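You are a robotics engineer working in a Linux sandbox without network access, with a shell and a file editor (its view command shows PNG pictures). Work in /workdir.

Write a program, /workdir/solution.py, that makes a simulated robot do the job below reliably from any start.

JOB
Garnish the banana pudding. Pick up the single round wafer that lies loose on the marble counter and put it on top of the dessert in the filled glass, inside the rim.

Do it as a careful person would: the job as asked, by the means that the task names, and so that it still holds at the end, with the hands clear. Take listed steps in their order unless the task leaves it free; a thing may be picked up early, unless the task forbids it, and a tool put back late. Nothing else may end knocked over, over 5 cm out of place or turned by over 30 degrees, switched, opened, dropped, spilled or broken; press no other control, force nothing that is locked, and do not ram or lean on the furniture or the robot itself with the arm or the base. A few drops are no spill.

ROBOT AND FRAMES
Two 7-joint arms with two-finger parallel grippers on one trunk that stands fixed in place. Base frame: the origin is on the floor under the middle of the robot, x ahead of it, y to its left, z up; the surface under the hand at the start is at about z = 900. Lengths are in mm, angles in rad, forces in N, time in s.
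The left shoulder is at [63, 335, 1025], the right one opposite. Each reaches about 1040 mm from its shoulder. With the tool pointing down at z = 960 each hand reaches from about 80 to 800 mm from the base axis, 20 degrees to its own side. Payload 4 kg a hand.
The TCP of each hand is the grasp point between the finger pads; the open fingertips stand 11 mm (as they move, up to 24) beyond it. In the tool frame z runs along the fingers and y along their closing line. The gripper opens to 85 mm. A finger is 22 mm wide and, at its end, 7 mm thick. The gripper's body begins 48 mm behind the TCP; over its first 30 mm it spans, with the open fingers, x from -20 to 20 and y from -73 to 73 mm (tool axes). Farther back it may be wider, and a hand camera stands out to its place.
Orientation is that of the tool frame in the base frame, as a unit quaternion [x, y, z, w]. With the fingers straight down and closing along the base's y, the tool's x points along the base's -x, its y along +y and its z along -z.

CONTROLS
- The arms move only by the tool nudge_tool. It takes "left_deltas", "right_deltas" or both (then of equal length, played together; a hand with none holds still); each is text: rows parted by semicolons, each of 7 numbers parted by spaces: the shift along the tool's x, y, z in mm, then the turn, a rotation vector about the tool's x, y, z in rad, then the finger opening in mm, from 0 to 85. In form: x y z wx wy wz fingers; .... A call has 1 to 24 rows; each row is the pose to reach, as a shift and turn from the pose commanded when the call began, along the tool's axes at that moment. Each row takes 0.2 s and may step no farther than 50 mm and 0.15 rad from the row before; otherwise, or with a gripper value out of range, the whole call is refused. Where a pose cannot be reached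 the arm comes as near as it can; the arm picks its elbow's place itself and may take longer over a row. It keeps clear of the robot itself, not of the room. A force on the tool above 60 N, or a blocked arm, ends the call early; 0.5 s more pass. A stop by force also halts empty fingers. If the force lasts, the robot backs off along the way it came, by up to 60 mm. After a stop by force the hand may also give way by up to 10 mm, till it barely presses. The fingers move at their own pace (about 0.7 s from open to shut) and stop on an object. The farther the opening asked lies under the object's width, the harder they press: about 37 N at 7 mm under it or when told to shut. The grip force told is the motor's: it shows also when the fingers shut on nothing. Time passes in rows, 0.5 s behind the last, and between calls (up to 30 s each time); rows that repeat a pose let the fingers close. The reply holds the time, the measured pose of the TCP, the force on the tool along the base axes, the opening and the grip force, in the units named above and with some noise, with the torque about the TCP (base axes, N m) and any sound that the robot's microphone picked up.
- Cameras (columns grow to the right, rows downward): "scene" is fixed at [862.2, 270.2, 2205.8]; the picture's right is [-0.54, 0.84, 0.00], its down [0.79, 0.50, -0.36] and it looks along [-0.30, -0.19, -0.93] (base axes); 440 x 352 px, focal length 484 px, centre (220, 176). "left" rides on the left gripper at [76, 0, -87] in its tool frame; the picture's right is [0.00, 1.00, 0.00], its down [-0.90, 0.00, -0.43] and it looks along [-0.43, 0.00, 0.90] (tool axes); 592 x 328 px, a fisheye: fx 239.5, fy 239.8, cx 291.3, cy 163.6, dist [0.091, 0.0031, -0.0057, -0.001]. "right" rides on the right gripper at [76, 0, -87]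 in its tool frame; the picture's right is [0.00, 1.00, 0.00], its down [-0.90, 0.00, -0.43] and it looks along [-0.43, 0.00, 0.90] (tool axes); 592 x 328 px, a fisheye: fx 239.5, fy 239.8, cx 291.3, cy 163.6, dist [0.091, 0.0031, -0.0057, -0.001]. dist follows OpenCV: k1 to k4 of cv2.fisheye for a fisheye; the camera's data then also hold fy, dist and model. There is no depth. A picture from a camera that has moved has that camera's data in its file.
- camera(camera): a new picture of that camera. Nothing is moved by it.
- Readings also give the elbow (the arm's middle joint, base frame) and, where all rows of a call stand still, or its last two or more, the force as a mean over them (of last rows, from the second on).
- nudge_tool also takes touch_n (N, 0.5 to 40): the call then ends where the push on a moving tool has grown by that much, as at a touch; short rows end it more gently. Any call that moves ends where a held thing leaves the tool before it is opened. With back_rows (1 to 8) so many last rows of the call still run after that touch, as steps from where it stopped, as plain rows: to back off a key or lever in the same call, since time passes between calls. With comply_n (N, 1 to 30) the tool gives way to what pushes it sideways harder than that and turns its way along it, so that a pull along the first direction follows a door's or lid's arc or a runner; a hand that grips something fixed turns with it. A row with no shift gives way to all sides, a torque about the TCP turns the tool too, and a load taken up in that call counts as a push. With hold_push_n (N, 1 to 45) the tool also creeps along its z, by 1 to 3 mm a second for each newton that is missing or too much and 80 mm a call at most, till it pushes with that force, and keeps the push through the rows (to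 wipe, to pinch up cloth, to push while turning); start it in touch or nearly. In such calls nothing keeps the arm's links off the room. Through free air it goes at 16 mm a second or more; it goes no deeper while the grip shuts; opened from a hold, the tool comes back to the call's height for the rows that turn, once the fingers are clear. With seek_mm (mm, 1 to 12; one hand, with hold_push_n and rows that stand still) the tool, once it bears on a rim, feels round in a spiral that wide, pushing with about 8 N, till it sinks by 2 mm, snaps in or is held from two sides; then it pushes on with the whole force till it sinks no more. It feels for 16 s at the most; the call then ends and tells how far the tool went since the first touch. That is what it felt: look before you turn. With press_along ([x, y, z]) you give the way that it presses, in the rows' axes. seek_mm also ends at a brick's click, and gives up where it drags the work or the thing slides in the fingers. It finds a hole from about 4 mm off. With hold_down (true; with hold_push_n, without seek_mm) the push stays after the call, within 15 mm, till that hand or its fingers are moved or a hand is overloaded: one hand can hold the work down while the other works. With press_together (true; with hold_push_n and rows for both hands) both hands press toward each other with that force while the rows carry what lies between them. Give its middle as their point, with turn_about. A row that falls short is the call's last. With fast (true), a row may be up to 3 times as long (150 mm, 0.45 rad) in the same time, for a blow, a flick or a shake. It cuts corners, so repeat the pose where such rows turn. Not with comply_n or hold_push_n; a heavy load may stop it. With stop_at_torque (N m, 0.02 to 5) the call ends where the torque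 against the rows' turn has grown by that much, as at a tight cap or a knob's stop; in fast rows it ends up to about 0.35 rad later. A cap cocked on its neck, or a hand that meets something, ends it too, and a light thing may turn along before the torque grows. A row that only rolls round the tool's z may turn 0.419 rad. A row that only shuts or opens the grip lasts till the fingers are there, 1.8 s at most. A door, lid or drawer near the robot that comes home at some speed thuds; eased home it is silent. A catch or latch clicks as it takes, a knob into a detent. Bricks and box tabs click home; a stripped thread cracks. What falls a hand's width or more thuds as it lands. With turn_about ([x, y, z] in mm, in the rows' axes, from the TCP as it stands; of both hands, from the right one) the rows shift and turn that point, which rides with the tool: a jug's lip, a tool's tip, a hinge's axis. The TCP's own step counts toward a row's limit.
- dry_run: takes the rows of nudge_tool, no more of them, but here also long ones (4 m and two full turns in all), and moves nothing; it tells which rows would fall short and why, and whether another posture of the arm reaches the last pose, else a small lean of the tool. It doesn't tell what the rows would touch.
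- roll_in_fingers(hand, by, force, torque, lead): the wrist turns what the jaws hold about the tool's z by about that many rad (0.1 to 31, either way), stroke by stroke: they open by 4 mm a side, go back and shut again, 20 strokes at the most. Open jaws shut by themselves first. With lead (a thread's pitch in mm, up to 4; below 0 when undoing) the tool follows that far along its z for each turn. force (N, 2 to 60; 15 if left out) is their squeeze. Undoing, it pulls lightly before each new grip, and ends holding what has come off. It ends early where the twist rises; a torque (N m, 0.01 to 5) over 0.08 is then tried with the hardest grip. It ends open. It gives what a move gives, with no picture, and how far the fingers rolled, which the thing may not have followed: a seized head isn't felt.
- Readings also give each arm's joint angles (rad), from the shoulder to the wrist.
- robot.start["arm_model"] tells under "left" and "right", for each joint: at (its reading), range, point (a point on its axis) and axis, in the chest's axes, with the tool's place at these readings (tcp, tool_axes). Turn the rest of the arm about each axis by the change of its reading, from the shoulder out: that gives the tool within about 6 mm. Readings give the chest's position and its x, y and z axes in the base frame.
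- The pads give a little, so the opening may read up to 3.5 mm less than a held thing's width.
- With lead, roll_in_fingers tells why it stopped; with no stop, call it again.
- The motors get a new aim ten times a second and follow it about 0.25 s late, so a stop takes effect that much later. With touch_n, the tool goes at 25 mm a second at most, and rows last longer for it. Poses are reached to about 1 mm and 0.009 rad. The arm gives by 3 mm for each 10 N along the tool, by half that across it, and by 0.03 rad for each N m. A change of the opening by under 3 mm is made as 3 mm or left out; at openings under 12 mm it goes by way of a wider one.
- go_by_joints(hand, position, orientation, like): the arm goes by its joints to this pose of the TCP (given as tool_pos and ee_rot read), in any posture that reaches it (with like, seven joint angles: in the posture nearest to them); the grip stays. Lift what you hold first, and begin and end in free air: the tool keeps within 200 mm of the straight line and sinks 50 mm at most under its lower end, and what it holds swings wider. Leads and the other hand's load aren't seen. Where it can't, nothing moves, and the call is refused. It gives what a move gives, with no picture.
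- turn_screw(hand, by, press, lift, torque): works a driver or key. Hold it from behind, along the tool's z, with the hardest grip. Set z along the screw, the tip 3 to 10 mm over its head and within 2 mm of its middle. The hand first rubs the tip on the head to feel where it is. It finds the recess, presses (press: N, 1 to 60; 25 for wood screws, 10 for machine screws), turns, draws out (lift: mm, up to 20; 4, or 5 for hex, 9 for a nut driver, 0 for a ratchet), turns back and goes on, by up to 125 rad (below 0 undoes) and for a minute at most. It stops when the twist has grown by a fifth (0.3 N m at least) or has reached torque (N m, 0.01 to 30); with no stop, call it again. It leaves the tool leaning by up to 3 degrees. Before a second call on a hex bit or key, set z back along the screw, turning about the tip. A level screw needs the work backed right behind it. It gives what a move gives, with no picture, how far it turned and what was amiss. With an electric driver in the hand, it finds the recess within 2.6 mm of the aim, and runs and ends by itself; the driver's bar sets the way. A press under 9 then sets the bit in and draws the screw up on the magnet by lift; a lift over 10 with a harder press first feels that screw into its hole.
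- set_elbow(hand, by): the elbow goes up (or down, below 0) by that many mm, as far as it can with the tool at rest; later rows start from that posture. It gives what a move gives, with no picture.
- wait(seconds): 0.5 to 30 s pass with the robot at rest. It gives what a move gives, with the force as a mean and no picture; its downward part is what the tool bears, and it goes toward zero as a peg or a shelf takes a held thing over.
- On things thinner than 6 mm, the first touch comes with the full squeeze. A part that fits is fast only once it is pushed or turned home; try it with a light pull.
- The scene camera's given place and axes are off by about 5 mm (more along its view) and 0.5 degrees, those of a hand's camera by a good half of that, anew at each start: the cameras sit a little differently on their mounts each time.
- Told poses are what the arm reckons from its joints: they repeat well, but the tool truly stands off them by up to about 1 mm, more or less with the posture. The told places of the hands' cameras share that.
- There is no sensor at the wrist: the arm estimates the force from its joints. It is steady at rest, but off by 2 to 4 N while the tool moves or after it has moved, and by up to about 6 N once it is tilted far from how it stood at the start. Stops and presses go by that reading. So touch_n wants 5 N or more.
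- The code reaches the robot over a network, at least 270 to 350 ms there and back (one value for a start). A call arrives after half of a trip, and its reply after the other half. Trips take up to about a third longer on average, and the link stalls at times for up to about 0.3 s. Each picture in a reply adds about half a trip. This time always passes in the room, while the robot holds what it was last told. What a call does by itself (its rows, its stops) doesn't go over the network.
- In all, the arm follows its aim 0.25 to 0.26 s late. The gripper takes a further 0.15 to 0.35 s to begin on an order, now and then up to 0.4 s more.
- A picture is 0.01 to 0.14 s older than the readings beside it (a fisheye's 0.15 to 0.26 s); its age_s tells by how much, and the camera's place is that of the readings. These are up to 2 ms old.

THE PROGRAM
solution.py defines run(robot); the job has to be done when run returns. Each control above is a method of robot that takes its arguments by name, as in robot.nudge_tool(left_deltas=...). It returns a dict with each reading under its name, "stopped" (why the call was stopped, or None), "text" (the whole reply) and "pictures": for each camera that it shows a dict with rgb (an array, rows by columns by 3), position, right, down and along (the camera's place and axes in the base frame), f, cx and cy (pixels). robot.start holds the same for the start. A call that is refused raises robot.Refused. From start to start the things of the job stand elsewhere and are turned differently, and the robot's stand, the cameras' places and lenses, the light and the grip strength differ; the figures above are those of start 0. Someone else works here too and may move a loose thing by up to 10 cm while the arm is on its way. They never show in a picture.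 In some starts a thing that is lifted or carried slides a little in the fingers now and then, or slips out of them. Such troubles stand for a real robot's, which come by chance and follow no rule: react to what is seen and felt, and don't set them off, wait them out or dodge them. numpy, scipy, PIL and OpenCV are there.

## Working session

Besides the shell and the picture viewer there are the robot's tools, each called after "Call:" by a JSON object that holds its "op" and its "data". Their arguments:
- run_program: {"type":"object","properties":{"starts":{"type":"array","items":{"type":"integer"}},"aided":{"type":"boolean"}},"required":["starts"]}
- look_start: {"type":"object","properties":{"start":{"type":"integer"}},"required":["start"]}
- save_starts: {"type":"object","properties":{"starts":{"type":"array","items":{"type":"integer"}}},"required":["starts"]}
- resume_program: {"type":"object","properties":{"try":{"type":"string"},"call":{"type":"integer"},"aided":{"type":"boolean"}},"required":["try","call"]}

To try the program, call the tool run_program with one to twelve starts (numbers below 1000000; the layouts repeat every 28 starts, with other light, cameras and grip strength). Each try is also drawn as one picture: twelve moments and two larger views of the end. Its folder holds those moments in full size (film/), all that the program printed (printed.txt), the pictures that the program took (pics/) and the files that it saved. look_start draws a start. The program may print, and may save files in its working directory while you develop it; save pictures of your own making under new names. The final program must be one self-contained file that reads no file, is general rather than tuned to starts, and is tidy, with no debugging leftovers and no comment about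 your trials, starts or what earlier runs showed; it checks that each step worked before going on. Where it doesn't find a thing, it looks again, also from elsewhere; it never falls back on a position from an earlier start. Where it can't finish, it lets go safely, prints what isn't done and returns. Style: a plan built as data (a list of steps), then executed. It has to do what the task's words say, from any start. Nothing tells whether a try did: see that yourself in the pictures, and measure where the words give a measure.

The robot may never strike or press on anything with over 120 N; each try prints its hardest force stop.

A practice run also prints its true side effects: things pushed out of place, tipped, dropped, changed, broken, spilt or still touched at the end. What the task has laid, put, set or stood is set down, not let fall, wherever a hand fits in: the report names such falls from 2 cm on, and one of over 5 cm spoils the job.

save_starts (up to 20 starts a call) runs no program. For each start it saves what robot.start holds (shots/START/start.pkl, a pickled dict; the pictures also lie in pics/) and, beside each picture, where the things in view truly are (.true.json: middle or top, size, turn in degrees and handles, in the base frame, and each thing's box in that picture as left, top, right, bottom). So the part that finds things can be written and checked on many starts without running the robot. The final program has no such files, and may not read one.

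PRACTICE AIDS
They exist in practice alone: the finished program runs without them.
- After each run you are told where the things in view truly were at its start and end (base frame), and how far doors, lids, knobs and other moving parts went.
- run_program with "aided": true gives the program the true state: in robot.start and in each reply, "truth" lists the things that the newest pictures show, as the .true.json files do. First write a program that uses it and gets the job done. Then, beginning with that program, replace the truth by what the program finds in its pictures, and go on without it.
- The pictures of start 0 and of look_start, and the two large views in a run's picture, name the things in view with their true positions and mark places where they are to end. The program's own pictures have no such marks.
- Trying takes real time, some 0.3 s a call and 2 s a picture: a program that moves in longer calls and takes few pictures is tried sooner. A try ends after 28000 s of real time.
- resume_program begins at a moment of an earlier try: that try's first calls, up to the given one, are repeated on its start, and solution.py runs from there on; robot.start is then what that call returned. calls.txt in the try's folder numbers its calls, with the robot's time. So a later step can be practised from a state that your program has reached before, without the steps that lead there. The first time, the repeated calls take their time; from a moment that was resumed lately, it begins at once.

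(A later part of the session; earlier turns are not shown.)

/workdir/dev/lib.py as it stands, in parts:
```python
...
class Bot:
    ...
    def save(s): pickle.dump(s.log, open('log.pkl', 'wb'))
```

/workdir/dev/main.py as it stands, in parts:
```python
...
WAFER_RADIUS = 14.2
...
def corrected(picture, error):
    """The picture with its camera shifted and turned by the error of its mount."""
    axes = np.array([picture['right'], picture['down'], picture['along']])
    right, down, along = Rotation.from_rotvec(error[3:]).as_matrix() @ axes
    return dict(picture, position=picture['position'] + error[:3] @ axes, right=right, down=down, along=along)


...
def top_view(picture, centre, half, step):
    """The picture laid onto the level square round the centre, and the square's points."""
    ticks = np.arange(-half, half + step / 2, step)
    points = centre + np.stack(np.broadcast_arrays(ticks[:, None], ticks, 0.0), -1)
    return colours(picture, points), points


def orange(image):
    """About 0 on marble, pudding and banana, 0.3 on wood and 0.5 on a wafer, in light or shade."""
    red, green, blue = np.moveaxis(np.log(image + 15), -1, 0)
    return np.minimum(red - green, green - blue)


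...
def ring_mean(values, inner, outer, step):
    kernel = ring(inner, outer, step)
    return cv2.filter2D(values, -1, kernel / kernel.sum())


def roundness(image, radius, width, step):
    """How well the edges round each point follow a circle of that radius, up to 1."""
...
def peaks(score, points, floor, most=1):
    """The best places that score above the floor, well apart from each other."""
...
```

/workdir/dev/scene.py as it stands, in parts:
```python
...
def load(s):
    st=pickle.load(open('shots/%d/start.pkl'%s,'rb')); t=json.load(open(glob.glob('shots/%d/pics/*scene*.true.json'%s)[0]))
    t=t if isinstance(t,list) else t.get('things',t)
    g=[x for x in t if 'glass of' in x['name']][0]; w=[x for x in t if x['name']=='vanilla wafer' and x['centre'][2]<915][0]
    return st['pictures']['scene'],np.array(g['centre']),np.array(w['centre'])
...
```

```bash
cd /workdir && ls && ls dev && wc -l dev/main.py dev/wrap.py && cat dev/main.py
```

```text
crop.py
dev
mont.py
pics
rep.sh
res.py
res2.py
runs
shots
show.py
solution.py
start0
summ.py
t1.py
t2.py
t3.py
t4.py
t5.py
t6.py
t7.py
v
zoom.py
a1.py
base.py
cal.py
circ.py
e1.py
e10.py
e2.py
e3.py
e4.py
e5.py
e6.py
e7.py
e8.py
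e9.py
kin.py
lib.py
main.py
ortho.py
outl.py
rim.py
scene.py
scene2.py
scene3.py
wrap.py
yaw.py
  604 dev/main.py
   47 dev/wrap.py
  651 total
"""Garnish the banana pudding: put the loose wafer on the dessert in the filled glass.

Lengths are in mm, angles in rad. A hand's pose is [x, y, z, heading, lean, roll]: the point
between its fingertips, the way it leans, how far it leans from upright, and its roll about the
fingers (pi puts the camera on the side away from the robot).
"""
from collections import Counter, namedtuple
from itertools import product

import cv2
import numpy as np
from scipy.ndimage import gaussian_filter1d
from scipy.optimize import least_squares
from scipy.signal import fftconvolve
from scipy.spatial.transform import Rotation

UP = np.array([0.0, 0.0, 1.0])
COUNTER = 900.0
WAFER_HEIGHTS = (COUNTER + 1, COUNTER + 30)     # from lying on the counter to lying on the board
WAFER_RADIUS = 14.2
WAFER_HALF_LENGTH = 14.5
RIM_RADIUS = 28.3
RIM_HEIGHT = COUNTER + 140                      # where the search for the rim begins
TRAVEL_HEIGHT = RIM_HEIGHT + 35
EDGE_ZONE = 450.0                               # nearer than this, the counter may end beside the wafer

TIP = 24.0                                      # fingertips beyond the TCP, at the wafer's width
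WIDE, AROUND, LOOSE, GRIP, LET_GO = 85.0, 40.0, 31.5, 25.0, 30.5    # finger openings
# The hand as boxes: least x, greatest x, half width, and from where to where behind the fingertips.
HAND_BOXES = [(-11, 11, 36, 0, 20), (-20, 20, 60, 20, 72), (-22, 22, 73, 72, 102),
              (-45, 45, 45, 102, 220), (0, 100, 30, 92, 140)]
HAND_POINTS = np.array([point for x0, x1, y, z0, z1 in HAND_BOXES for point in product(
    np.linspace(x0, x1, 5), np.linspace(-y, y, 7), np.linspace(-z0, -z1, 5))])
# The pads ride up the wafer's dome except where its edge is steep: degrees from its long axis, and cost.
STEEP_SIDES = {30: 0.0, 160: 0.5, 110: 0.6, 70: 0.6}

Wafer = namedtuple('Wafer', 'centre half_length long_axis')
Step = namedtuple('Step', 'name action back_to tries')


# ---------------------------------------------------------------- pictures

def level(angle):
    """Horizontal unit vectors at these azimuths."""
    return np.stack([np.cos(angle), np.sin(angle), np.zeros_like(angle)], -1)


def apart(a, b):
    """Horizontal distance."""
    return np.linalg.norm(a[..., :2] - b[..., :2], axis=-1)


def corrected(picture, error):
    """The picture with its camera shifted and turned by the error of its mount."""
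    axes = np.array([picture['right'], picture['down'], picture['along']])
    right, down, along = Rotation.from_rotvec(error[3:]).as_matrix() @ axes
    return dict(picture, position=picture['position'] + error[:3] @ axes, right=right, down=down, along=along)


def project(picture, points):
    offset = points - picture['position']
    x, y, z = (offset @ picture[axis] for axis in ('right', 'down', 'along'))
    if picture.get('model') == 'fisheye':
        r = np.maximum(np.hypot(x, y), 1e-9)
        angle = np.arctan2(r, z)
        scale = angle * np.polyval([*picture['dist'][::-1], 1.0], angle ** 2) / r
    else:
        scale = 1 / z
    return np.stack([picture['cx'] + picture['f'] * x * scale,
                     picture['cy'] + picture.get('fy', picture['f']) * y * scale], -1)


def colours(picture, points):
    """What the picture shows at a grid of points; black outside it."""
    pixels = project(picture, points).astype(np.float32)
    return np.maximum(cv2.remap(picture['rgb'].astype(np.float32), pixels, None, cv2.INTER_CUBIC), 0)


def top_view(picture, centre, half, step):
    """The picture laid onto the level square round the centre, and the square's points."""
    ticks = np.arange(-half, half + step / 2, step)
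    points = centre + np.stack(np.broadcast_arrays(ticks[:, None], ticks, 0.0), -1)
    return colours(picture, points), points


def orange(image):
    """About 0 on marble, pudding and banana, 0.3 on wood and 0.5 on a wafer, in light or shade."""
    red, green, blue = np.moveaxis(np.log(image + 15), -1, 0)
    return np.minimum(red - green, green - blue)


def ring(inner, outer, step):
    ticks = np.arange(-int(outer / step), int(outer / step) + 1) * step
    radius = np.hypot(ticks[:, None], ticks)
    return ((radius >= inner) & (radius <= outer)).astype(np.uint8)


def ring_mean(values, inner, outer, step):
    kernel = ring(inner, outer, step)
    return cv2.filter2D(values, -1, kernel / kernel.sum())


def roundness(image, radius, width, step):
    """How well the edges round each point follow a circle of that radius, up to 1."""
    logs = np.log(cv2.GaussianBlur(image, (0, 0), max(0.5 / step, 0.75)) + 20)
    gx, gy = np.gradient(logs, step, axis=(0, 1))
    edges = ((gx + 1j * gy) ** 2).sum(2) / ((gx ** 2 + gy ** 2).sum(2) + 0.02 ** 2)
    count = int((radius + 3 * width) / step)
    ticks = np.arange(-count, count + 1) * step
    spokes = ticks[:, None] + 1j * ticks
    weight = np.exp(-0.5 * ((abs(spokes) - radius) / width) ** 2)
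    return fftconvolve(edges, weight / weight.sum() * np.exp(-2j * np.angle(spokes)), 'same').real


def peaks(score, points, floor, most=1):
    """The best places that score above the floor, well apart from each other."""
    found = []
    while len(found) < most and score.max() > floor:
        found.append(points[np.unravel_index(score.argmax(), score.shape)])
        score = np.where(apart(points, found[-1]) < 60, -np.inf, score)
    return found


def glasses_in_scene(scene):
    """Round things with wafers set in something pale, the likeliest first."""
    image, points = top_view(scene, np.array([750.0, 0.0, RIM_HEIGHT - 35]), 350, 2)
    wafers = cv2.morphologyEx(orange(image), cv2.MORPH_TOPHAT, ring(0, 20, 2))
    belly = cv2.dilate(roundness(image, 40, 6, 2), ring(0, 8, 2))
    found = peaks(ring_mean(wafers, 0, 28, 2) * belly, points, 0.03, most=3)
    return [np.r_[place[:2], RIM_HEIGHT] for place in found]


def wafers_in_scene(scene, earlier):
    """Orange spots on something pale, then orange spots that the earlier picture lacks."""
    centre = np.array([600.0, 0.0, np.mean(WAFER_HEIGHTS)])
    image, points = top_view(scene, centre, 400, 2)
    hue = orange(image)
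    middle = ring_mean(hue, 0, 9, 2)
    spot = middle - cv2.dilate(cv2.GaussianBlur(hue, (0, 0), 1.5), ring(22, 30, 2))
    change = np.log(image + 15) - np.log(top_view(earlier, centre, 400, 2)[0] + 15)
    change = abs(cv2.GaussianBlur(change, (0, 0), 1.5)).mean(2)
    new = (ring_mean(change, 0, 14, 2) - ring_mean(change, 24, 34, 2)) * (middle > 0.25)
    return peaks(spot, points, 0.2, most=2) + peaks(new, points, 0.04, most=3)


def trace_wafer(picture, centre):
    """Fit the wafer's outline in the level plane through a point near its middle."""
    angles = np.linspace(0, 2 * np.pi, 120, endpoint=False)
    radii = np.arange(10, 18.5, 0.1)
    waves = np.stack([np.ones_like(angles)] + [f(n * angles) for n in (1, 2, 3) for f in (np.cos, np.sin)], 1)
    for _ in range(3):
        rays = colours(picture, centre + level(angles)[:, None] * radii[:, None])
        contrast = rays @ (rays[:, -25:].mean((0, 1)) - rays[:, :25].mean((0, 1)))
        slope = gaussian_filter1d(contrast, 4, axis=1, order=1, mode='nearest')
        edge = radii[gaussian_filter1d(slope, 1, axis=0, mode='wrap').argmax(1)]
        fit = least_squares(lambda c: waves @ c - edge, np.r_[WAFER_RADIUS, np.zeros(6)],
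                            loss='cauchy', f_scale=0.25).x
        centre = centre + [fit[1], fit[2], 0]
    return Wafer(centre, fit[0] + np.hypot(fit[3], fit[4]), np.arctan2(fit[4], fit[3]) / 2)


def wafer_in(picture, near, within, floor):
    """The orange disc of a wafer's size that lies near a place, or None."""
    image, points = top_view(picture, near, within + 20, 0.7)
    score = roundness(image, WAFER_RADIUS, 1.0, 0.7)
    score *= (ring_mean(orange(image), 0, 10, 0.7) > 0.25) & (apart(points, near) < within)
    found = peaks(score, points, floor)
    return trace_wafer(picture, found[0]) if found else None


def place_by_size(picture, wafer):
    """Where along its line of sight the wafer lies, judged from how large it looks."""
    sight = wafer.centre - picture['position']
    height = np.clip(picture['position'][2] + sight[2] * WAFER_HALF_LENGTH / wafer.half_length, *WAFER_HEIGHTS)
    return picture['position'] + sight * (height - picture['position'][2]) / sight[2]


def rim_in(pictures, near, within, rises=(0,)):
    """The middle of the rim that all the pictures show near a place, or None."""
    step = 0.5 if within < 30 else 1.0
    scores, grids = [], []
    for rise in rises:
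        views = [top_view(picture, near + rise * UP, within + 35, step) for picture in pictures]
        grids.append(views[0][1])
        score = np.mean([roundness(image, RIM_RADIUS, 1.0, step) for image, _ in views], 0)
        scores.append(score * (apart(grids[-1], near) < within))
    found = peaks(np.array(scores), np.array(grids), 0.6)
    return found[0] if found else None


def room_for_fingers(picture, centre, direction):
    """The share of the ground under both fingers that looks like the ground right round the wafer."""
    ground = np.median(orange(colours(picture, centre + level(np.arange(0, 6.3, 0.1))[:, None] * [[17], [19]])))
    along = np.r_[-38:-17, 18:39][:, None, None] * level(direction)
    across = np.arange(-14, 15)[:, None] * level(direction + np.pi / 2)
    return np.mean(abs(orange(colours(picture, centre + along + across)) - ground) < 0.17)


def new_wafer_area(before, after, rim):
    """How many square mm of the dessert's top have changed and now look like a wafer."""
    old, points = top_view(before, rim - 28 * UP, 35, 1)
    new = top_view(after, rim - 28 * UP, 35, 1)[0]
    change = cv2.GaussianBlur(np.log(new + 15) - np.log(old + 15), (0, 0), 1.5)
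    change = abs(change - np.median(change, (0, 1))).max(2)
    return np.sum((change > 0.25) & (orange(new) > 0.25) & (apart(points, rim) < 35))


# ---------------------------------------------------------------- a hand

def axes_of(pose):
    return Rotation.from_euler('ZYZ', [pose[3], -pose[4], pose[5]]).as_matrix() @ np.diag([-1.0, 1.0, -1.0])


def shifted(pose, shift):
    return np.r_[pose[:3] + shift, pose[3:]]


def lifted(pose, height):
    """The pose, raised to that height if it lies under it."""
    return shifted(pose, max(height - pose[2], 0) * UP)


class Hand:
    def __init__(self, robot, side):
        self.robot, self.side, self.reply = robot, side, robot.start
        self.sign = 1 if side == 'left' else -1
        model = robot.start['arm_model'][side]
        shoulder, elbow, wrist = np.array(model['point'])[[1, 3, 5]]
        self.shoulder = shoulder + robot.start['chest position']
        self.reach = np.linalg.norm(elbow - shoulder) + np.linalg.norm(wrist - elbow) - 12
        self.length = np.linalg.norm(wrist - model['tcp']) + TIP
        self.tcp, self.axes = self.measured()       # as commanded
        tip = self.tcp + TIP * self.axes[:, 2]
        heading = self.heading(tip)
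        self.pose = np.r_[tip, heading, 0.0, np.arctan2(-self.axes[1, 0], -self.axes[0, 0]) - heading]
        self.lens = self.axes.T @ (robot.start['pictures'][side]['position'] - tip)
        self.mount_error = np.zeros(6)
        self.opening = WIDE

    def read(self, name):
        return self.reply[f'{self.side}_{name}']

    def measured(self):
        return np.array(self.read('tool_pos'), float), Rotation.from_quat(self.read('ee_rot')).as_matrix()

    def holds_wafer(self):
        return self.opening == GRIP and self.read('grasp_force') > 2.5 and self.read('grip_width') > GRIP + 1

    def look(self):
        return corrected(self.robot.camera(camera=self.side)['pictures'][self.side], self.mount_error)

    def heading(self, point):
        return np.arctan2(point[1] - self.shoulder[1], point[0] - self.shoulder[0])

    def pose_at(self, point, lean=0.0, turn=0.0, roll=np.pi):
        """A pose at the point, leaning more where the arm is too short; out of reach, its lean is infinite."""
        heading = self.heading(point) + turn
        leans = np.arange(lean, 1.3, 0.01)[:, None]
        wrists = point - self.length * (np.sin(leans) * level(heading) - np.cos(leans) * UP)
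        leans = leans[np.linalg.norm(wrists - self.shoulder, axis=1) <= self.reach]
        return np.r_[point, heading, leans.min(initial=np.inf), self.sign * roll]

    def pose_viewing(self, point, height, roll=np.pi):
        """A pose with the fingertips at that height and the camera straight over the point."""
        tip = np.r_[point[:2], height]
        pose = self.pose_at(tip, roll=roll)
        for _ in range(3):
            if np.isfinite(pose[4]):
                pose = self.pose_at(tip - axes_of(pose) @ self.lens * [1, 1, 0], roll=roll)
        return pose

    def move(self, *poses, opening=None, step=40.0, rest=0, pressing=False, **options):
        """Go through the poses in straight lines; False where the robot stopped the move."""
        self.opening = opening or self.opening
        path = [self.pose]
        for pose in poses:
            start, change = path[-1], pose - path[-1]
            turn = abs(change[3] + change[5]) + abs(change[4]) + abs(change[3]) * max(start[4], pose[4])
            count = int(np.ceil(max(np.linalg.norm(change[:3]) / step, turn / 0.13, 1)))
            path += [start + change * k / count for k in range(1, count + 1)]
        path = path[1:] + path[-1:] * rest
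        return all(self.play(path[i:i + 24], pressing, options) for i in range(0, len(path), 24))

    def play(self, path, pressing, options):
        rows = []
        for pose in path:
            axes = axes_of(pose)
            tcp = pose[:3] - TIP * axes[:, 2]
            row = *(self.axes.T @ (tcp - self.tcp)), *Rotation.from_matrix(self.axes.T @ axes).as_rotvec(), self.opening
            rows.append(' '.join(f'{value:.4f}' for value in row))
        self.reply = self.robot.nudge_tool(**{f'{self.side}_deltas': '; '.join(rows)}, **options)
        real_tcp, real_axes = self.measured()
        if self.reply['stopped']:
            tip = real_tcp + TIP * real_axes[:, 2]
            nearest = min([self.pose] + path, key=lambda pose: np.linalg.norm(pose[:3] - tip)
                          + 100 * Rotation.from_matrix(real_axes.T @ axes_of(pose)).magnitude())
            self.tcp, self.axes, self.pose = real_tcp, real_axes, np.r_[tip, nearest[3:]]
            return False
        gain = 0.0 if pressing else 0.4             # in free air the readings keep the reckoning from drifting
        twist = Rotation.from_matrix(axes.T @ real_axes).as_rotvec()
        self.tcp = tcp + gain * (real_tcp - tcp)
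        self.axes = axes @ Rotation.from_rotvec(gain * twist).as_matrix()
        self.pose = path[-1]
        return True

    def travel(self, pose, **options):
        """Go to the pose over the top of the glass: up, across and down."""
        return self.move(lifted(self.pose, TRAVEL_HEIGHT), lifted(pose, TRAVEL_HEIGHT), pose, **options)

    def park(self):
        return self.travel(self.pose_at(np.array([300.0, self.sign * 400.0, 1200.0]), roll=1.5))


# ---------------------------------------------------------------- the job

class Job:
    """The steps of the plan. Each tells whether it worked."""

    def __init__(self, robot):
        self.robot = robot
        self.hands = [Hand(robot, side) for side in ('left', 'right')]
        self.hand = None
        self.scene = None           # the scene before anything was touched
        self.glasses = []           # places where the filled glass may stand
        self.rim = None             # middle of its rim
        self.dessert = None         # picture into the glass without the garnish
        self.wafer = None           # where the wafer was last seen
        self.grasp = None           # pose in which to take it
        self.failed_turns = []      # headings in which the fingers got no hold of it
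        self.picked_at = None       # pose in which it left the ground
        self.seat = np.zeros(3)     # where it sits between the fingertips, in tool axes

    def scene_picture(self):
        return self.robot.camera(camera='scene')['pictures']['scene']

    def clears_glass(self, pose):
        if not np.isfinite(pose[4]):
            return False
        points = pose[:3] + HAND_POINTS @ axes_of(pose).T
        depth = self.rim[2] - points[:, 2]
        return not np.any((depth > -8) & (apart(points, self.rim) < np.interp(depth, [0, 60], [35, 49])))

    def over_rim(self, back, side, up, lean=0.6):
        ahead = self.hand.heading(self.rim)
        return self.hand.pose_at(self.rim - back * level(ahead) + side * level(ahead + np.pi / 2) + up * UP, lean)

    def look_round(self):
        """Clear the scene camera's view, find the glass, and choose the arm that has to lean least."""
        if not all([hand.park() for hand in self.hands]):
            return False
        self.scene = self.scene_picture()
        self.glasses = glasses_in_scene(self.scene)
        if not self.glasses:
            return False
        self.rim = self.glasses[0]
        self.wafer = next(iter(wafers_in_scene(self.scene, self.scene)), None)

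        def strain(hand):
            at_wafer = 0 if self.wafer is None else hand.pose_at(self.wafer + 45 * UP)[4]
            return hand.pose_at(self.rim)[4] + 5 * at_wafer

        self.hand = min(self.hands, key=strain)
        return True

    def places_to_search(self):
        """Where the wafer may be, how far round that to search, and how clearly it has to show there."""
        if self.wafer is not None:
            yield self.wafer, 110, 0.7
        self.hand.park()
        for place in wafers_in_scene(self.scene_picture(), self.scene):
            yield place, 40, 0.4
        for back, side in product((100, 260, 420), (0, 170, -170)):
            yield np.r_[self.rim[:2] + [-back, side], np.mean(WAFER_HEIGHTS)], 125, 0.6

    def find_wafer(self):
        for place, within, floor in self.places_to_search():
            view = self.hand.pose_viewing(place, TRAVEL_HEIGHT)
            if place[0] > self.rim[0] + 60 or not np.isfinite(view[4]):
                continue
            if not self.hand.travel(view, opening=WIDE, rest=1):
                return False
            picture = self.hand.look()
            wafer = wafer_in(picture, np.r_[place[:2], np.mean(WAFER_HEIGHTS)], within, floor)
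            if wafer is not None and apart(wafer.centre, self.rim) > 40:
                self.wafer = place_by_size(picture, wafer)
                return True
        return False

    def calibrate_camera(self):
        """Find the error of the hand camera's mount from several views of the resting wafer."""
        hand, place = self.hand, np.r_[self.wafer[:2], WAFER_HEIGHTS[0]]
        hand.mount_error = np.zeros(6)
        views = [hand.pose_at(place + 90 * UP), hand.pose_viewing(place, COUNTER + 35, np.pi + 1.2),
                 hand.pose_at(place + 35 * UP), hand.pose_viewing(place, COUNTER + 35, np.pi - 1.2),
                 hand.pose_at(place + 45 * UP, lean=0.7)]
        sightings = []
        for view in filter(self.clears_glass, views):
            if not hand.move(view, rest=2):
                return False
            picture = hand.look()
            wafer = wafer_in(picture, place, 25, 0.55)
            if wafer is None:
                return False
            sightings.append((picture, project(picture, wafer.centre)))

        def misfit(x):
            pixels = [project(corrected(picture, x[:6]), x[6:]) - pixel for picture, pixel in sightings]
            return np.r_[np.ravel(pixels) / 0.3, x[:3] / 4, x[3:6] / 0.005]

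        fit = least_squares(misfit, np.r_[np.zeros(6), place], loss='soft_l1', x_scale='jac')
        if len(sightings) < 4 or abs(fit.fun).max() > 8:
            return False
        hand.mount_error, self.wafer = fit.x[:6], fit.x[6:]
        return True

    def measure_glass(self):
        """Find the rim from high up, then measure it from three nearer views."""
        hand = self.hand
        for self.rim in [self.rim] + self.glasses:
            view = self.over_rim(70, 0, 110)
            if not np.isfinite(view[4]) or not hand.travel(view, rest=1):
                continue
            rim = rim_in([hand.look()], self.rim, 125, rises=(-6, 0, 6))
            if rim is None:
                continue
            self.rim, pictures = rim, []
            for side in (55, -55, 0):
                if not hand.move(self.over_rim(60, side, 50), rest=2):
                    return False
                pictures.append(hand.look())
            rim = rim_in(pictures, self.rim, 10, rises=np.arange(-12, 13))
            if rim is not None:
                self.rim, self.dessert = rim, pictures[-1]
                return True
        self.rim = self.glasses[0]
        return False

    def grasps(self, picture, wafer):
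        """The poses that put both fingertips down beside the wafer, each with its cost."""
        hand = self.hand
        for degrees in range(0, 180, 10):
            closing = wafer.long_axis + np.radians(degrees)
            turn = (closing - hand.heading(self.wafer)) % np.pi - np.pi / 2
            cost = STEEP_SIDES.get(degrees, 1.5) + 6 * (1 - room_for_fingers(picture, wafer.centre, closing))
            cost += 2 * sum(abs(np.sin(turn - failed)) < 0.25 for failed in self.failed_turns)
            near_side = [] if abs(turn) < 0.2 else [0.0 if hand.sign * turn > 0 else 2 * np.pi]
            for roll, lean in product([np.pi] + near_side, (0.0, 0.15, 0.3, 0.45)):
                lean = hand.pose_at(self.wafer + 30 * UP, lean, turn, roll)[4]
                if lean < 0.55:
                    # A leaning pad reaches the ground only at its corner, so that corner goes beside the wafer.
                    past = np.clip(11 - 0.75 / max(lean, 0.01), 0, 8) * level(hand.heading(self.wafer) + turn)
                    pose = np.r_[self.wafer + past, hand.heading(self.wafer) + turn, lean, hand.sign * roll]
                    if all(self.clears_glass(shifted(pose, rise * UP)) for rise in (-5, 25, 55)):
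                        yield cost + 3 * lean + 0.2 * (roll != np.pi), pose

    def aim(self):
        """Look straight down on the wafer and choose how to take it."""
        hand = self.hand
        views = [hand.pose_viewing(self.wafer, max(self.wafer[2] + rise, COUNTER + 30)) for rise in (25, 55, 95, 150)]
        view = next(filter(self.clears_glass, views), None)
        if view is None or not hand.travel(view, opening=WIDE, rest=2):
            return False
        picture = hand.look()
        wafer = wafer_in(picture, self.wafer, 15, 0.4)
        if wafer is None:
            return False
        self.wafer = place_by_size(picture, wafer)
        self.grasp = min(self.grasps(picture, wafer), key=lambda option: option[0], default=(0, None))[1]
        return self.grasp is not None

    def surround_wafer(self):
        """Check from close by that the wafer still lies there, then lower the fingers till they touch down."""
        hand = self.hand
        above = lifted(shifted(self.grasp, 25 * UP), COUNTER + 37)
        way = hand.travel if apart(self.wafer, self.rim) < 250 else hand.move
        if not way(above, opening=AROUND, rest=1) or wafer_in(hand.look(), self.wafer, 7, 0.3) is None:
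            return False
        hand.move(shifted(above, -48 * UP), step=2.0, pressing=True, touch_n=6)
        return bool(hand.reply['stopped'])

    def pick_up(self):
        """Centre the wafer between the pads, grip it lightly with the fingertips on the ground, and lift it."""
        hand, ground = self.hand, self.hand.pose
        hand.move(shifted(ground, 2.8 * UP), opening=LOOSE, rest=2)
        if ground[0] < EDGE_ZONE:
            inward = axes_of(ground)[:, 1] * np.sign(axes_of(ground)[0, 1])
            hand.move(shifted(ground, 2.8 * UP + 12 * inward), shifted(ground, 2.8 * UP + 10.5 * inward), step=4)
            ground = shifted(ground, 10.5 * inward)
        hand.move(shifted(ground, -2 * UP), rest=3, pressing=True)
        height = hand.read('tool_pos')[2]
        hand.move(hand.pose, opening=GRIP, rest=3, pressing=True)
        rode_up = hand.read('tool_pos')[2] - height > 1.1
        if hand.holds_wafer() and not rode_up:
            hand.move(shifted(ground, 12 * UP), step=3)
            if hand.holds_wafer():
                self.picked_at, self.failed_turns = ground, []
                self.seat = axes_of(ground).T @ (self.wafer - self.grasp[:3])
                return True
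        self.failed_turns.append(self.grasp[3] - hand.heading(self.wafer))
        hand.move(lifted(hand.pose, ground[2] + 2.8), opening=AROUND, rest=2)
        hand.move(shifted(hand.pose, 30 * UP), step=15)
        return False

    def still_holding(self):
        """Whether the wafer is in the fingers; if not, it is to be sought under the hand."""
        if not self.hand.holds_wafer():
            self.wafer = np.r_[self.hand.pose[:2], np.mean(WAFER_HEIGHTS)]
        return self.hand.holds_wafer()

    def carry(self):
        """Carry the wafer low over the bare counter, and raise it only in front of the glass."""
        hand = self.hand
        ready = hand.pose_at(self.rim + [-110, 0, 40], lean=0.6)
        if apart(hand.pose, self.rim) > 230:
            low = hand.pose_at(np.r_[self.rim[:2] - [200, 0], COUNTER + 50], lean=0.3)
            via = [lifted(hand.pose + 0.1 * (low - hand.pose), COUNTER + 40), low]
        else:
            via = [lifted(hand.pose, ready[2] - 15)]
        hand.move(*via, ready, step=30, rest=1)
        return self.still_holding() and not hand.reply['stopped']

    def check_glass(self):
        """Make sure that the glass still stands where it was measured, or measure it anew."""
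        rim = rim_in([self.hand.look()], self.rim, 10)
        if rim is not None and apart(rim, self.rim) < 3:
            return True
        self.glasses = glasses_in_scene(self.scene_picture()) or self.glasses
        return self.measure_glass() and self.still_holding()

    def put_on_dessert(self):
        """Lower the wafer into the mouth of the glass as far as the fingers fit, and let go."""
        hand = self.hand
        ahead = level(hand.heading(self.rim))
        lean = hand.pose_at(self.rim + 20 * UP + 8 * ahead)[4]
        mouth = hand.pose_at(self.rim + 4.5 * UP, lean)
        mouth = shifted(mouth, -0.6 * axes_of(mouth) @ self.seat * [1, 1, 0])
        if hand.move(shifted(mouth, 30 * UP), shifted(mouth, 14 * UP), step=25):
            hand.move(mouth, step=3, rest=1, touch_n=6)
        if self.still_holding() and np.linalg.norm(hand.pose[:3] - mouth[:3]) > 8:
            hand.move(shifted(hand.pose, 40 * UP), step=10)
            return False
        hand.move(hand.pose, opening=LET_GO, rest=3)
        hand.move(shifted(hand.pose, 25 * UP), step=8)
        return True

    def inspect(self):
        """Check that a new wafer lies in the glass."""
        if not self.hand.travel(self.over_rim(60, 0, 50), opening=WIDE, rest=2):
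            return False
        return new_wafer_area(self.dessert, self.hand.look(), self.rim) > 60

    def withdraw(self):
        """Put back a wafer that is still held, and take the hand away."""
        hand = self.hand
        if hand is not None:
            if hand.holds_wafer():
                hand.travel(shifted(self.picked_at, 15 * UP))
                hand.move(shifted(self.picked_at, 2.8 * UP), step=2, touch_n=6)
                hand.move(hand.pose, opening=AROUND, rest=2)
            hand.park()


# When a step fails, the work goes back to the step named beside it, so many times at most.
PLAN = [
    Step('look round', Job.look_round, 'look round', 3),
    Step('spot the wafer', Job.find_wafer, 'look round', 2),
    Step('calibrate the hand camera', Job.calibrate_camera, 'spot the wafer', 4),
    Step('measure the glass', Job.measure_glass, 'look round', 3),
    Step('find the wafer', Job.find_wafer, 'find the wafer', 2),
    Step('aim at the wafer', Job.aim, 'find the wafer', 6),
    Step('surround the wafer', Job.surround_wafer, 'find the wafer', 6),
    Step('pick the wafer up', Job.pick_up, 'aim at the wafer', 12),
    Step('carry it to the glass', Job.carry, 'find the wafer', 6),
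    Step('check the glass', Job.check_glass, 'find the wafer', 3),
    Step('put it on the dessert', Job.put_on_dessert, 'check the glass', 3),
    Step('see it on the dessert', Job.inspect, 'find the wafer', 4),
]


def execute(plan, job):
    """Work through the plan; gives the step that could not be done, or None."""
    names = [step.name for step in plan]
    failures, index = Counter(), 0
    while index < len(plan):
        step = plan[index]
        if step.action(job):
            index += 1
            continue
        failures[step.name] += 1
        if failures[step.name] >= step.tries:
            return step
        print(f'Could not {step.name}; going back to: {step.back_to}.')
        index = names.index(step.back_to)
    return None


def run(robot):
    job = Job(robot)
    stuck = execute(PLAN, job)
    job.withdraw()
    if stuck is None:
        print('Done: the wafer lies on the dessert, inside the rim.')
    else:
        print(f'Not done: could not {stuck.name}, so the pudding is not known to be garnished.')
```

```bash
cd /workdir && cat dev/wrap.py && cat rep.sh && ls runs | tail -30
```

```text
# ======== dev wrapper
import pickle, time
_run = run
LOG, OUT, STATE = [], [], dict(step='', job=None, truth=None)
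def _things(th):
    g = [np.array(t['centre']) for t in th if 'glass of' in t['name']]
    w = [t for t in th if t['name'] == 'vanilla wafer' and t['centre'][2] < 960]
    return (g[0] if g else None), (w[0] if w else None)
class Spy:
    def __init__(s, r): s.r = r; s.start = r.start; s.Refused = r.Refused; s.t = 0
    def camera(s, camera):
        r = s.r.camera(camera=camera); j = STATE['job']
        g, w = _things(r.get('truth', []))
        LOG.append(dict(step=STATE['step'], cam=camera, pic=r['pictures'][camera], g=g, w=w, truth=r.get('truth'), err=j.hand.mount_error.copy() if j.hand else None, rim=j.rim, wafer=j.wafer))
        OUT.append('  pic %d %s g %s w %s' % (len(LOG) - 1, camera, g, w and (w['centre'], w['yaw'], w['tilt'])))
        if w is not None: STATE['w'] = w
        if g is not None:
            if 'g' in STATE and np.linalg.norm(g - STATE['g']) > 1.5: print('GLASS MOVED', STATE['step'], g - STATE['g'])
            STATE['g'] = g
        return r
    def nudge_tool(s, **k):
        r = s.r.nudge_tool(**k); h = 'left' if 'left_deltas' in k else 'right'; s.t = r['t']
        OUT.append('  go t%.1f %s w%.1f g%.1f Fz%.0f q4 %.2f q7 %.2f %s %s' % (r['t'], r[h + '_tool_pos'], r[h + '_grip_width'], r[h + '_grasp_force'], r[h + '_contact_force'][2], r[h + '_joint angles'][3], r[h + '_joint angles'][6], (r['stopped'] or '')[:80], [l for l in r['text'].split('\n') if 'heard' in l] or ''))
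        return r
def _spied(step):
    def action(job):
        STATE['step'] = step.name; STATE['job'] = job; t = time.process_time()
        ok = step.action(job)
        f = lambda v: None if v is None else np.round(v, 1).tolist()
        OUT.append('%s %s cpu%.1f wafer %s rim %s pose %s' % (step.name, ok, time.process_time() - t, f(job.wafer), f(job.rim), job.hand and np.round(job.hand.pose, 2).tolist()))
        if step.name == 'aim at the wafer' and ok and 'w' in STATE:
            w = STATE['w']; gr = job.grasp
            OUT.append('AIM err %s rel %.0f tilt %d lean %.2f roll %.1f at %s' % (f(job.wafer - w['centre']), (w['yaw'] - np.degrees(gr[3] + gr[5])) % 180, w['tilt'], gr[4], gr[5], f(w['centre'] - STATE['g'] * [1, 1, 0])))
        if step.name == 'measure the glass' and ok and 'g' in STATE: OUT.append('RIM err %s' % f(job.rim - STATE['g'] - [0, 0, 60]))
        if step.name == 'see it on the dessert':
            OUT.append('AREA %d' % new_wafer_area(job.dessert, corrected(LOG[-1]['pic'], job.hand.mount_error), job.rim))
            if LOG[-1]['truth']: OUT.append('END %s' % [(f(t['centre'] - STATE['g'] * [1, 1, 0]), t['tilt']) for t in LOG[-1]['truth'] if 'wafer' in t['name']][:1])
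        return ok
    return step._replace(action=action)
def run(robot):
    global PLAN
    PLAN = [_spied(s) for s in PLAN]
    try: _run(Spy(robot))
    finally:
        pickle.dump(LOG, open('log.pkl', 'wb')); open('out.txt', 'w').write('\n'.join(OUT))
for d in "$@"; do echo "== $d"; grep -E "^(AIM|RIM|AREA|END)|False|stopped|heard" runs/$d/out.txt | grep -v "changed by as much" | cut -c1-170; done
011_start11
011_start6
012_start11
013_start6
014_start0
014_start3
014_start6
015_start1
015_start11
015_start13
015_start16
015_start23
015_start6
016_start0
016_start10
016_start13
016_start24
016_start4
016_start8
017_start11
017_start12
017_start14
017_start16
017_start18
017_start2
017_start3
017_start5
017_start7
017_start9
018_start0
```

```bash
cd /workdir && cat solution.py | head -60; cat runs/018_start0/printed.txt | cut -c1-600; echo; cat runs/017_start11/out.txt | cut -c1-220 | tail -60; tail -20 runs/017_start11/printed.txt | cut -c1-400
```

```text
def run(robot):
    rows = '; '.join('%d 0 0 0 0 0 85' % (-40 * k) for k in range(1, 13)) + '; -440 0 0 0 0 0 85; -400 0 0 0 0 0 85; -360 0 0 0 0 0 85'
    r = robot.nudge_tool(left_deltas=rows)
    print(r['stopped'], r['left_tool_pos'], r['left_joint angles'], [k for k in r if 'left' not in k and 'right' not in k]); print(r['text'][:330]); print(r['text'][-420:])
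    r = robot.nudge_tool(left_deltas='40 0 0 0 0 0 85; 80 0 0 0 0 0 85; 120 0 0 0 0 0 85')
    print(r['stopped'], r['left_tool_pos'])
None [522.2, 181.3, 1228.9] [0.307, 0.511, -0.003, 0.574, 0.002, 2.051, 2.833] ['stopped', 'text', 't', 'chest position', 'chest axes', 'truth', 'pictures']
t: 1.8
left_tool_pos: [522.2, 181.3, 1228.9]
left_ee_rot: [0.001, 1.0, -0.001, 0.003]
left_contact_force: [-0.3, -0.5, 1.1]
left_moment: [0.04, -0.13, -0.18]
left_grip_width: 85.2
left_grasp_force: 0.1
left_joint angles: [0.307, 0.511, -0.003, 0.574, 0.002, 2.051, 2.833]
left_elbow: [258.0, 273.0, 1392.0]
left hand out of reach,
e_rot: [0.0, 1.0, 0.0, 0.0]
right_contact_force: [-0.1, -0.1, 0.2]
right_moment: [0.06, -0.05, -0.09]
right_grip_width: 85.2
right_grasp_force: 0.0
right_joint angles: [0.637, 0.216, -0.033, 1.018, 0.007, 1.906, 2.473]
right_elbow: [136.0, -281.1, 1436.0]
left joints allow a turn about the tool's z of: [0.175, -5.934]
chest position: [-0.1, -0.0, 1024.9]
chest axes: [[1.0, 0.0, 0.0], [0.0, 1.0, 0.0], [0.0, 0.0, 1.0]]
None [401.3, 180.8, 1228.2]

  pic 7 left g [865.  23. 980.] w ([397.0, 223.0, 904.0], -6.0, 0)
  go t40.8 [817.8, 96.1, 1112.7] w85.1 g0.0 Fz-0 q4 0.52 q7 -0.27  
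  pic 8 left g [865.  23. 980.] w ([397.0, 223.0, 904.0], -6.0, 0)
  go t43.1 [778.5, -3.8, 1114.0] w85.1 g0.3 Fz-2 q4 0.51 q7 -0.26  
  pic 9 left g [865.  23. 980.] w ([397.0, 223.0, 904.0], -6.0, 0)
  go t45.3 [797.5, 47.8, 1115.2] w85.1 g0.0 Fz1 q4 0.54 q7 -0.28  
  pic 10 left g [865.  23. 980.] w ([397.0, 223.0, 904.0], -6.0, 0)
measure the glass True cpu0.7 wafer [398.5, 222.4, 901.8] rim [866.0, 22.0, 1042.0] pose [810.07, 43.73, 1096.0, -0.37, 0.6, 3.14]
RIM err [1.0, -1.0, 2.0]
  go t50.6 [327.7, 244.9, 1099.1] w85.1 g0.0 Fz0 q4 1.73 q7 -0.67  
  pic 11 left g [865.  23. 980.] w ([397.0, 223.0, 904.0], -6.0, 0)
find the wafer True cpu0.1 wafer [398.5, 222.5, 901.0] rim [866.0, 22.0, 1042.0] pose [327.16, 245.5, 1075.0, -0.32, 0.0, 3.14]
  go t53.6 [326.8, 245.6, 954.3] w85.1 g0.1 Fz-0 q4 2.10 q7 -0.81  
  pic 12 left g [865.  23. 980.] w ([397.0, 223.0, 904.0], -6.0, 0)
aim at the wafer True cpu0.1 wafer [398.4, 222.2, 901.0] rim [866.0, 22.0, 1042.0] pose [327.18, 245.58, 930.0, -0.32, 0.0, 3.14]
AIM err [1.4, -0.8, -3.0] rel 36 tilt 0 lean 0.00 roll 3.1 at [-468.0, 200.0, 904.0]
  go t56.0 [398.5, 221.9, 960.6] w39.9 g0.2 Fz-1 q4 1.89 q7 -0.45  
  pic 13 left g [865.  23. 980.] w ([397.0, 223.0, 904.0], -6.0, 0)
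  go t61.6 [398.9, 221.7, 922.0] w39.9 g0.0 Fz2 q4 1.96 q7 -0.50 stopped in row 22 (left hand): the force on the tool changed by as much as was a 
surround the wafer True cpu0.0 wafer [398.4, 222.2, 901.0] rim [866.0, 22.0, 1042.0] pose [398.83, 221.78, 898.0, -0.74, 0.0, 3.14]
  go t63.1 [398.7, 222.9, 924.7] w32.0 g0.0 Fz-0 q4 1.96 q7 -0.50  
  go t64.9 [406.2, 229.9, 924.5] w32.0 g0.5 Fz0 q4 1.94 q7 -0.47  
  go t66.5 [405.9, 229.6, 923.0] w32.0 g0.5 Fz6 q4 1.94 q7 -0.47  
  go t68.5 [405.9, 229.2, 923.5] w27.7 g11.7 Fz7 q4 1.94 q7 -0.47  
  go t70.4 [405.8, 229.4, 934.7] w27.7 g11.7 Fz-0 q4 1.92 q7 -0.46  
pick the wafer up True cpu0.0 wafer [398.4, 222.2, 901.0] rim [866.0, 22.0, 1042.0] pose [405.88, 229.55, 910.0, -0.74, 0.0, 3.14]
  go t71.9 [466.3, 180.8, 965.3] w23.8 g0.1 Fz-1 q4 1.71 q7 -0.46 stopped in row 4 (left hand): the held thing left the tool; the commanded pose i 
carry it to the glass False cpu0.0 wafer [467.5, 179.7, 915.5] rim [866.0, 22.0, 1042.0] pose [467.48, 179.67, 941.36, -0.66, 0.08, 3.14]
  go t74.7 [397.2, 205.7, 1098.9] w85.1 g0.1 Fz-2 q4 1.54 q7 -0.59  
  pic 14 left g [865.  23. 980.] w ([432.0, 222.0, 904.0], -2.0, 0)
find the wafer True cpu0.1 wafer [433.4, 221.5, 901.0] rim [866.0, 22.0, 1042.0] pose [397.2, 205.87, 1075.0, -0.37, 0.0, 3.14]
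  go t77.9 [360.9, 242.5, 953.9] w85.1 g0.1 Fz-2 q4 2.02 q7 -0.77  
  pic 15 left g [865.  23. 980.] w ([432.0, 222.0, 904.0], -2.0, 0)
aim at the wafer True cpu0.1 wafer [433.1, 221.1, 901.8] rim [866.0, 22.0, 1042.0] pose [361.44, 242.76, 930.0, -0.3, 0.0, 3.14]
AIM err [1.1, -0.9, -2.2] rel 38 tilt 0 lean 0.00 roll 3.1 at [-433.0, 199.0, 904.0]
  go t80.3 [433.1, 221.6, 960.5] w39.9 g0.1 Fz-1 q4 1.79 q7 -0.41  
  pic 16 left g [865.  23. 980.] w ([432.0, 222.0, 904.0], -2.0, 0)
  go t86.1 [433.3, 220.5, 922.4] w39.9 g0.1 Fz1 q4 1.85 q7 -0.45 stopped in row 22 (left hand): the force on the tool changed by as much as was a 
surround the wafer True cpu0.0 wafer [433.1, 221.1, 901.8] rim [866.0, 22.0, 1042.0] pose [433.22, 220.43, 898.4, -0.69, 0.0, 3.14]
  go t87.6 [433.6, 220.8, 924.9] w32.0 g0.1 Fz1 q4 1.86 q7 -0.45  
  go t89.4 [440.6, 229.1, 925.3] w32.0 g0.1 Fz-0 q4 1.84 q7 -0.42  
  go t91.0 [439.9, 228.1, 923.0] w32.0 g0.3 Fz6 q4 1.84 q7 -0.42  
  go t93.6 [440.1, 227.7, 923.5] w27.7 g8.1 Fz5 q4 1.84 q7 -0.42  
  go t95.4 [440.2, 228.4, 934.6] w27.7 g7.9 Fz-1 q4 1.82 q7 -0.40  
pick the wafer up True cpu0.0 wafer [433.1, 221.1, 901.8] rim [866.0, 22.0, 1042.0] pose [439.94, 228.49, 910.4, -0.69, 0.0, 3.14]
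  go t98.2 [615.9, 66.2, 970.7] w24.4 g0.0 Fz-2 q4 1.24 q7 -0.51 stopped in row 10 (left hand): the held thing left the tool; the commanded pose  
carry it to the glass False cpu0.0 wafer [620.7, 63.3, 915.5] rim [866.0, 22.0, 1042.0] pose [620.75, 63.28, 947.38, -0.52, 0.25, 3.14]
  go t100.8 [553.3, 95.4, 1099.2] w85.1 g0.1 Fz-0 q4 0.85 q7 -0.42  
  pic 17 left g [865.  23. 980.] w ([674.0, 24.0, 904.0], 44.0, 180)
  go t104.9 [300.2, 399.8, 1224.1] w85.1 g0.1 Fz-2 q4 1.37 q7 0.84  
  pic 18 scene g [865.  23. 980.] w ([674.0, 24.0, 904.0], 44.0, 180)
  go t109.6 [613.3, 54.1, 1098.6] w85.1 g0.0 Fz-1 q4 0.36 q7 -0.15  
  pic 19 left g [865.  23. 980.] w ([674.0, 24.0, 904.0], 44.0, 180)
find the wafer True cpu0.1 wafer [676.3, 22.6, 901.0] rim [866.0, 22.0, 1042.0] pose [613.84, 53.86, 1075.0, -0.47, 0.02, 3.14]
  go t112.6 [609.0, 56.6, 953.7] w85.1 g0.0 Fz-1 q4 0.91 q7 -0.33  
  pic 20 left g [865.  23. 980.] w ([674.0, 24.0, 904.0], 44.0, 180)
aim at the wafer True cpu0.1 wafer [675.7, 22.2, 906.3] rim [866.0, 22.0, 1042.0] pose [609.19, 56.03, 930.0, -0.47, 0.0, 3.14]
AIM err [1.7, -1.8, 2.3] rel 83 tilt 180 lean 0.02 roll 3.1 at [-191.0, 1.0, 904.0]
  go t115.4 [621.0, 50.0, 1099.1] w40.3 g0.2 Fz-0 q4 0.08 q7 0.01  
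  pic 21 left g [865.  23. 980.] w ([674.0, 24.0, 904.0], 44.0, 180)
    ok = step.action(job)
  File "solution.py", line 478, in surround_wafer
    hand.move(shifted(above, -48 * UP), step=2.0, pressing=True, touch_n=6)
    ~~~~~~~~~^^^^^^^^^^^^^^^^^^^^^^^^^^^^^^^^^^^^^^^^^^^^^^^^^^^^^^^^^^^^^^
  File "solution.py", line 282, in move
    return all(self.play(path[i:i + 24], pressing, options) for i in range(0, len(path), 24))
  File "solution.py", line 282, in <genexpr>
    return all(self.play(path[i:i + 24], pressing, options) for i in range(0, len(path), 24))
               ~~~~~~~~~^^^^^^^^^^^^^^^^^^^^^^^^^^^^^^^^^^^
  File "solution.py", line 291, in play
    self.reply = self.robot.nudge_tool(**{f'{self.side}_deltas': '; '.join(rows)}, **options)
                 ~~~~~~~~~~~~~~~~~~~~~^^^^^^^^^^^^^^^^^^^^^^^^^^^^^^^^^^^^^^^^^^^^^^^^^^^^^^^
  File "solution.py", line 628, in nudge_tool
    r = s.r.nudge_tool(**k); h = 'left' if 'left_deltas' in k else 'right'; s.t = r['t']
           ~~~~~~~~~~~~^^
Refused: row 1 steps farther than a row can; nothing moved
```

```bash
cd /workdir && cat > dev/e11.py <<'EOF'
import pickle, sys
sys.path.insert(0, 'dev')
from main import *
from PIL import Image
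L = pickle.load(open('runs/017_start11/log.pkl', 'rb'))
e = L[17]
pic = corrected(e['pic'], e['err'])
near = np.array([620.7, 63.3, 915.5])
ims = []
for z in (915.5, 906, 925):
    near[2] = z
    image, points = top_view(pic, near, 130, 0.7)
    sc = roundness(image, WAFER_RADIUS, 1.0, 0.7)
    o = ring_mean(orange(image), 0, 10, 0.7)
    s2 = sc * (o > 0.25)
    for p in peaks(s2, points, 0.3, 4):
        i = np.unravel_index(np.linalg.norm(points - p, axis=-1).argmin(), sc.shape)
        print(z, p, sc[i], o[i])
    ims.append(np.clip(image, 0, 255).astype(np.uint8))
Image.fromarray(np.hstack(ims)).save('v/e11.png')
EOF
python dev/e11.py
```

```text
915.5 [733.6 160.1 915.5] 0.3633026993623788 0.2513741
906 [737.8 164.3 906. ] 0.3119150306302416 0.25141722
925 [729.4 155.9 925. ] 0.35768012524686477 0.2516611
```

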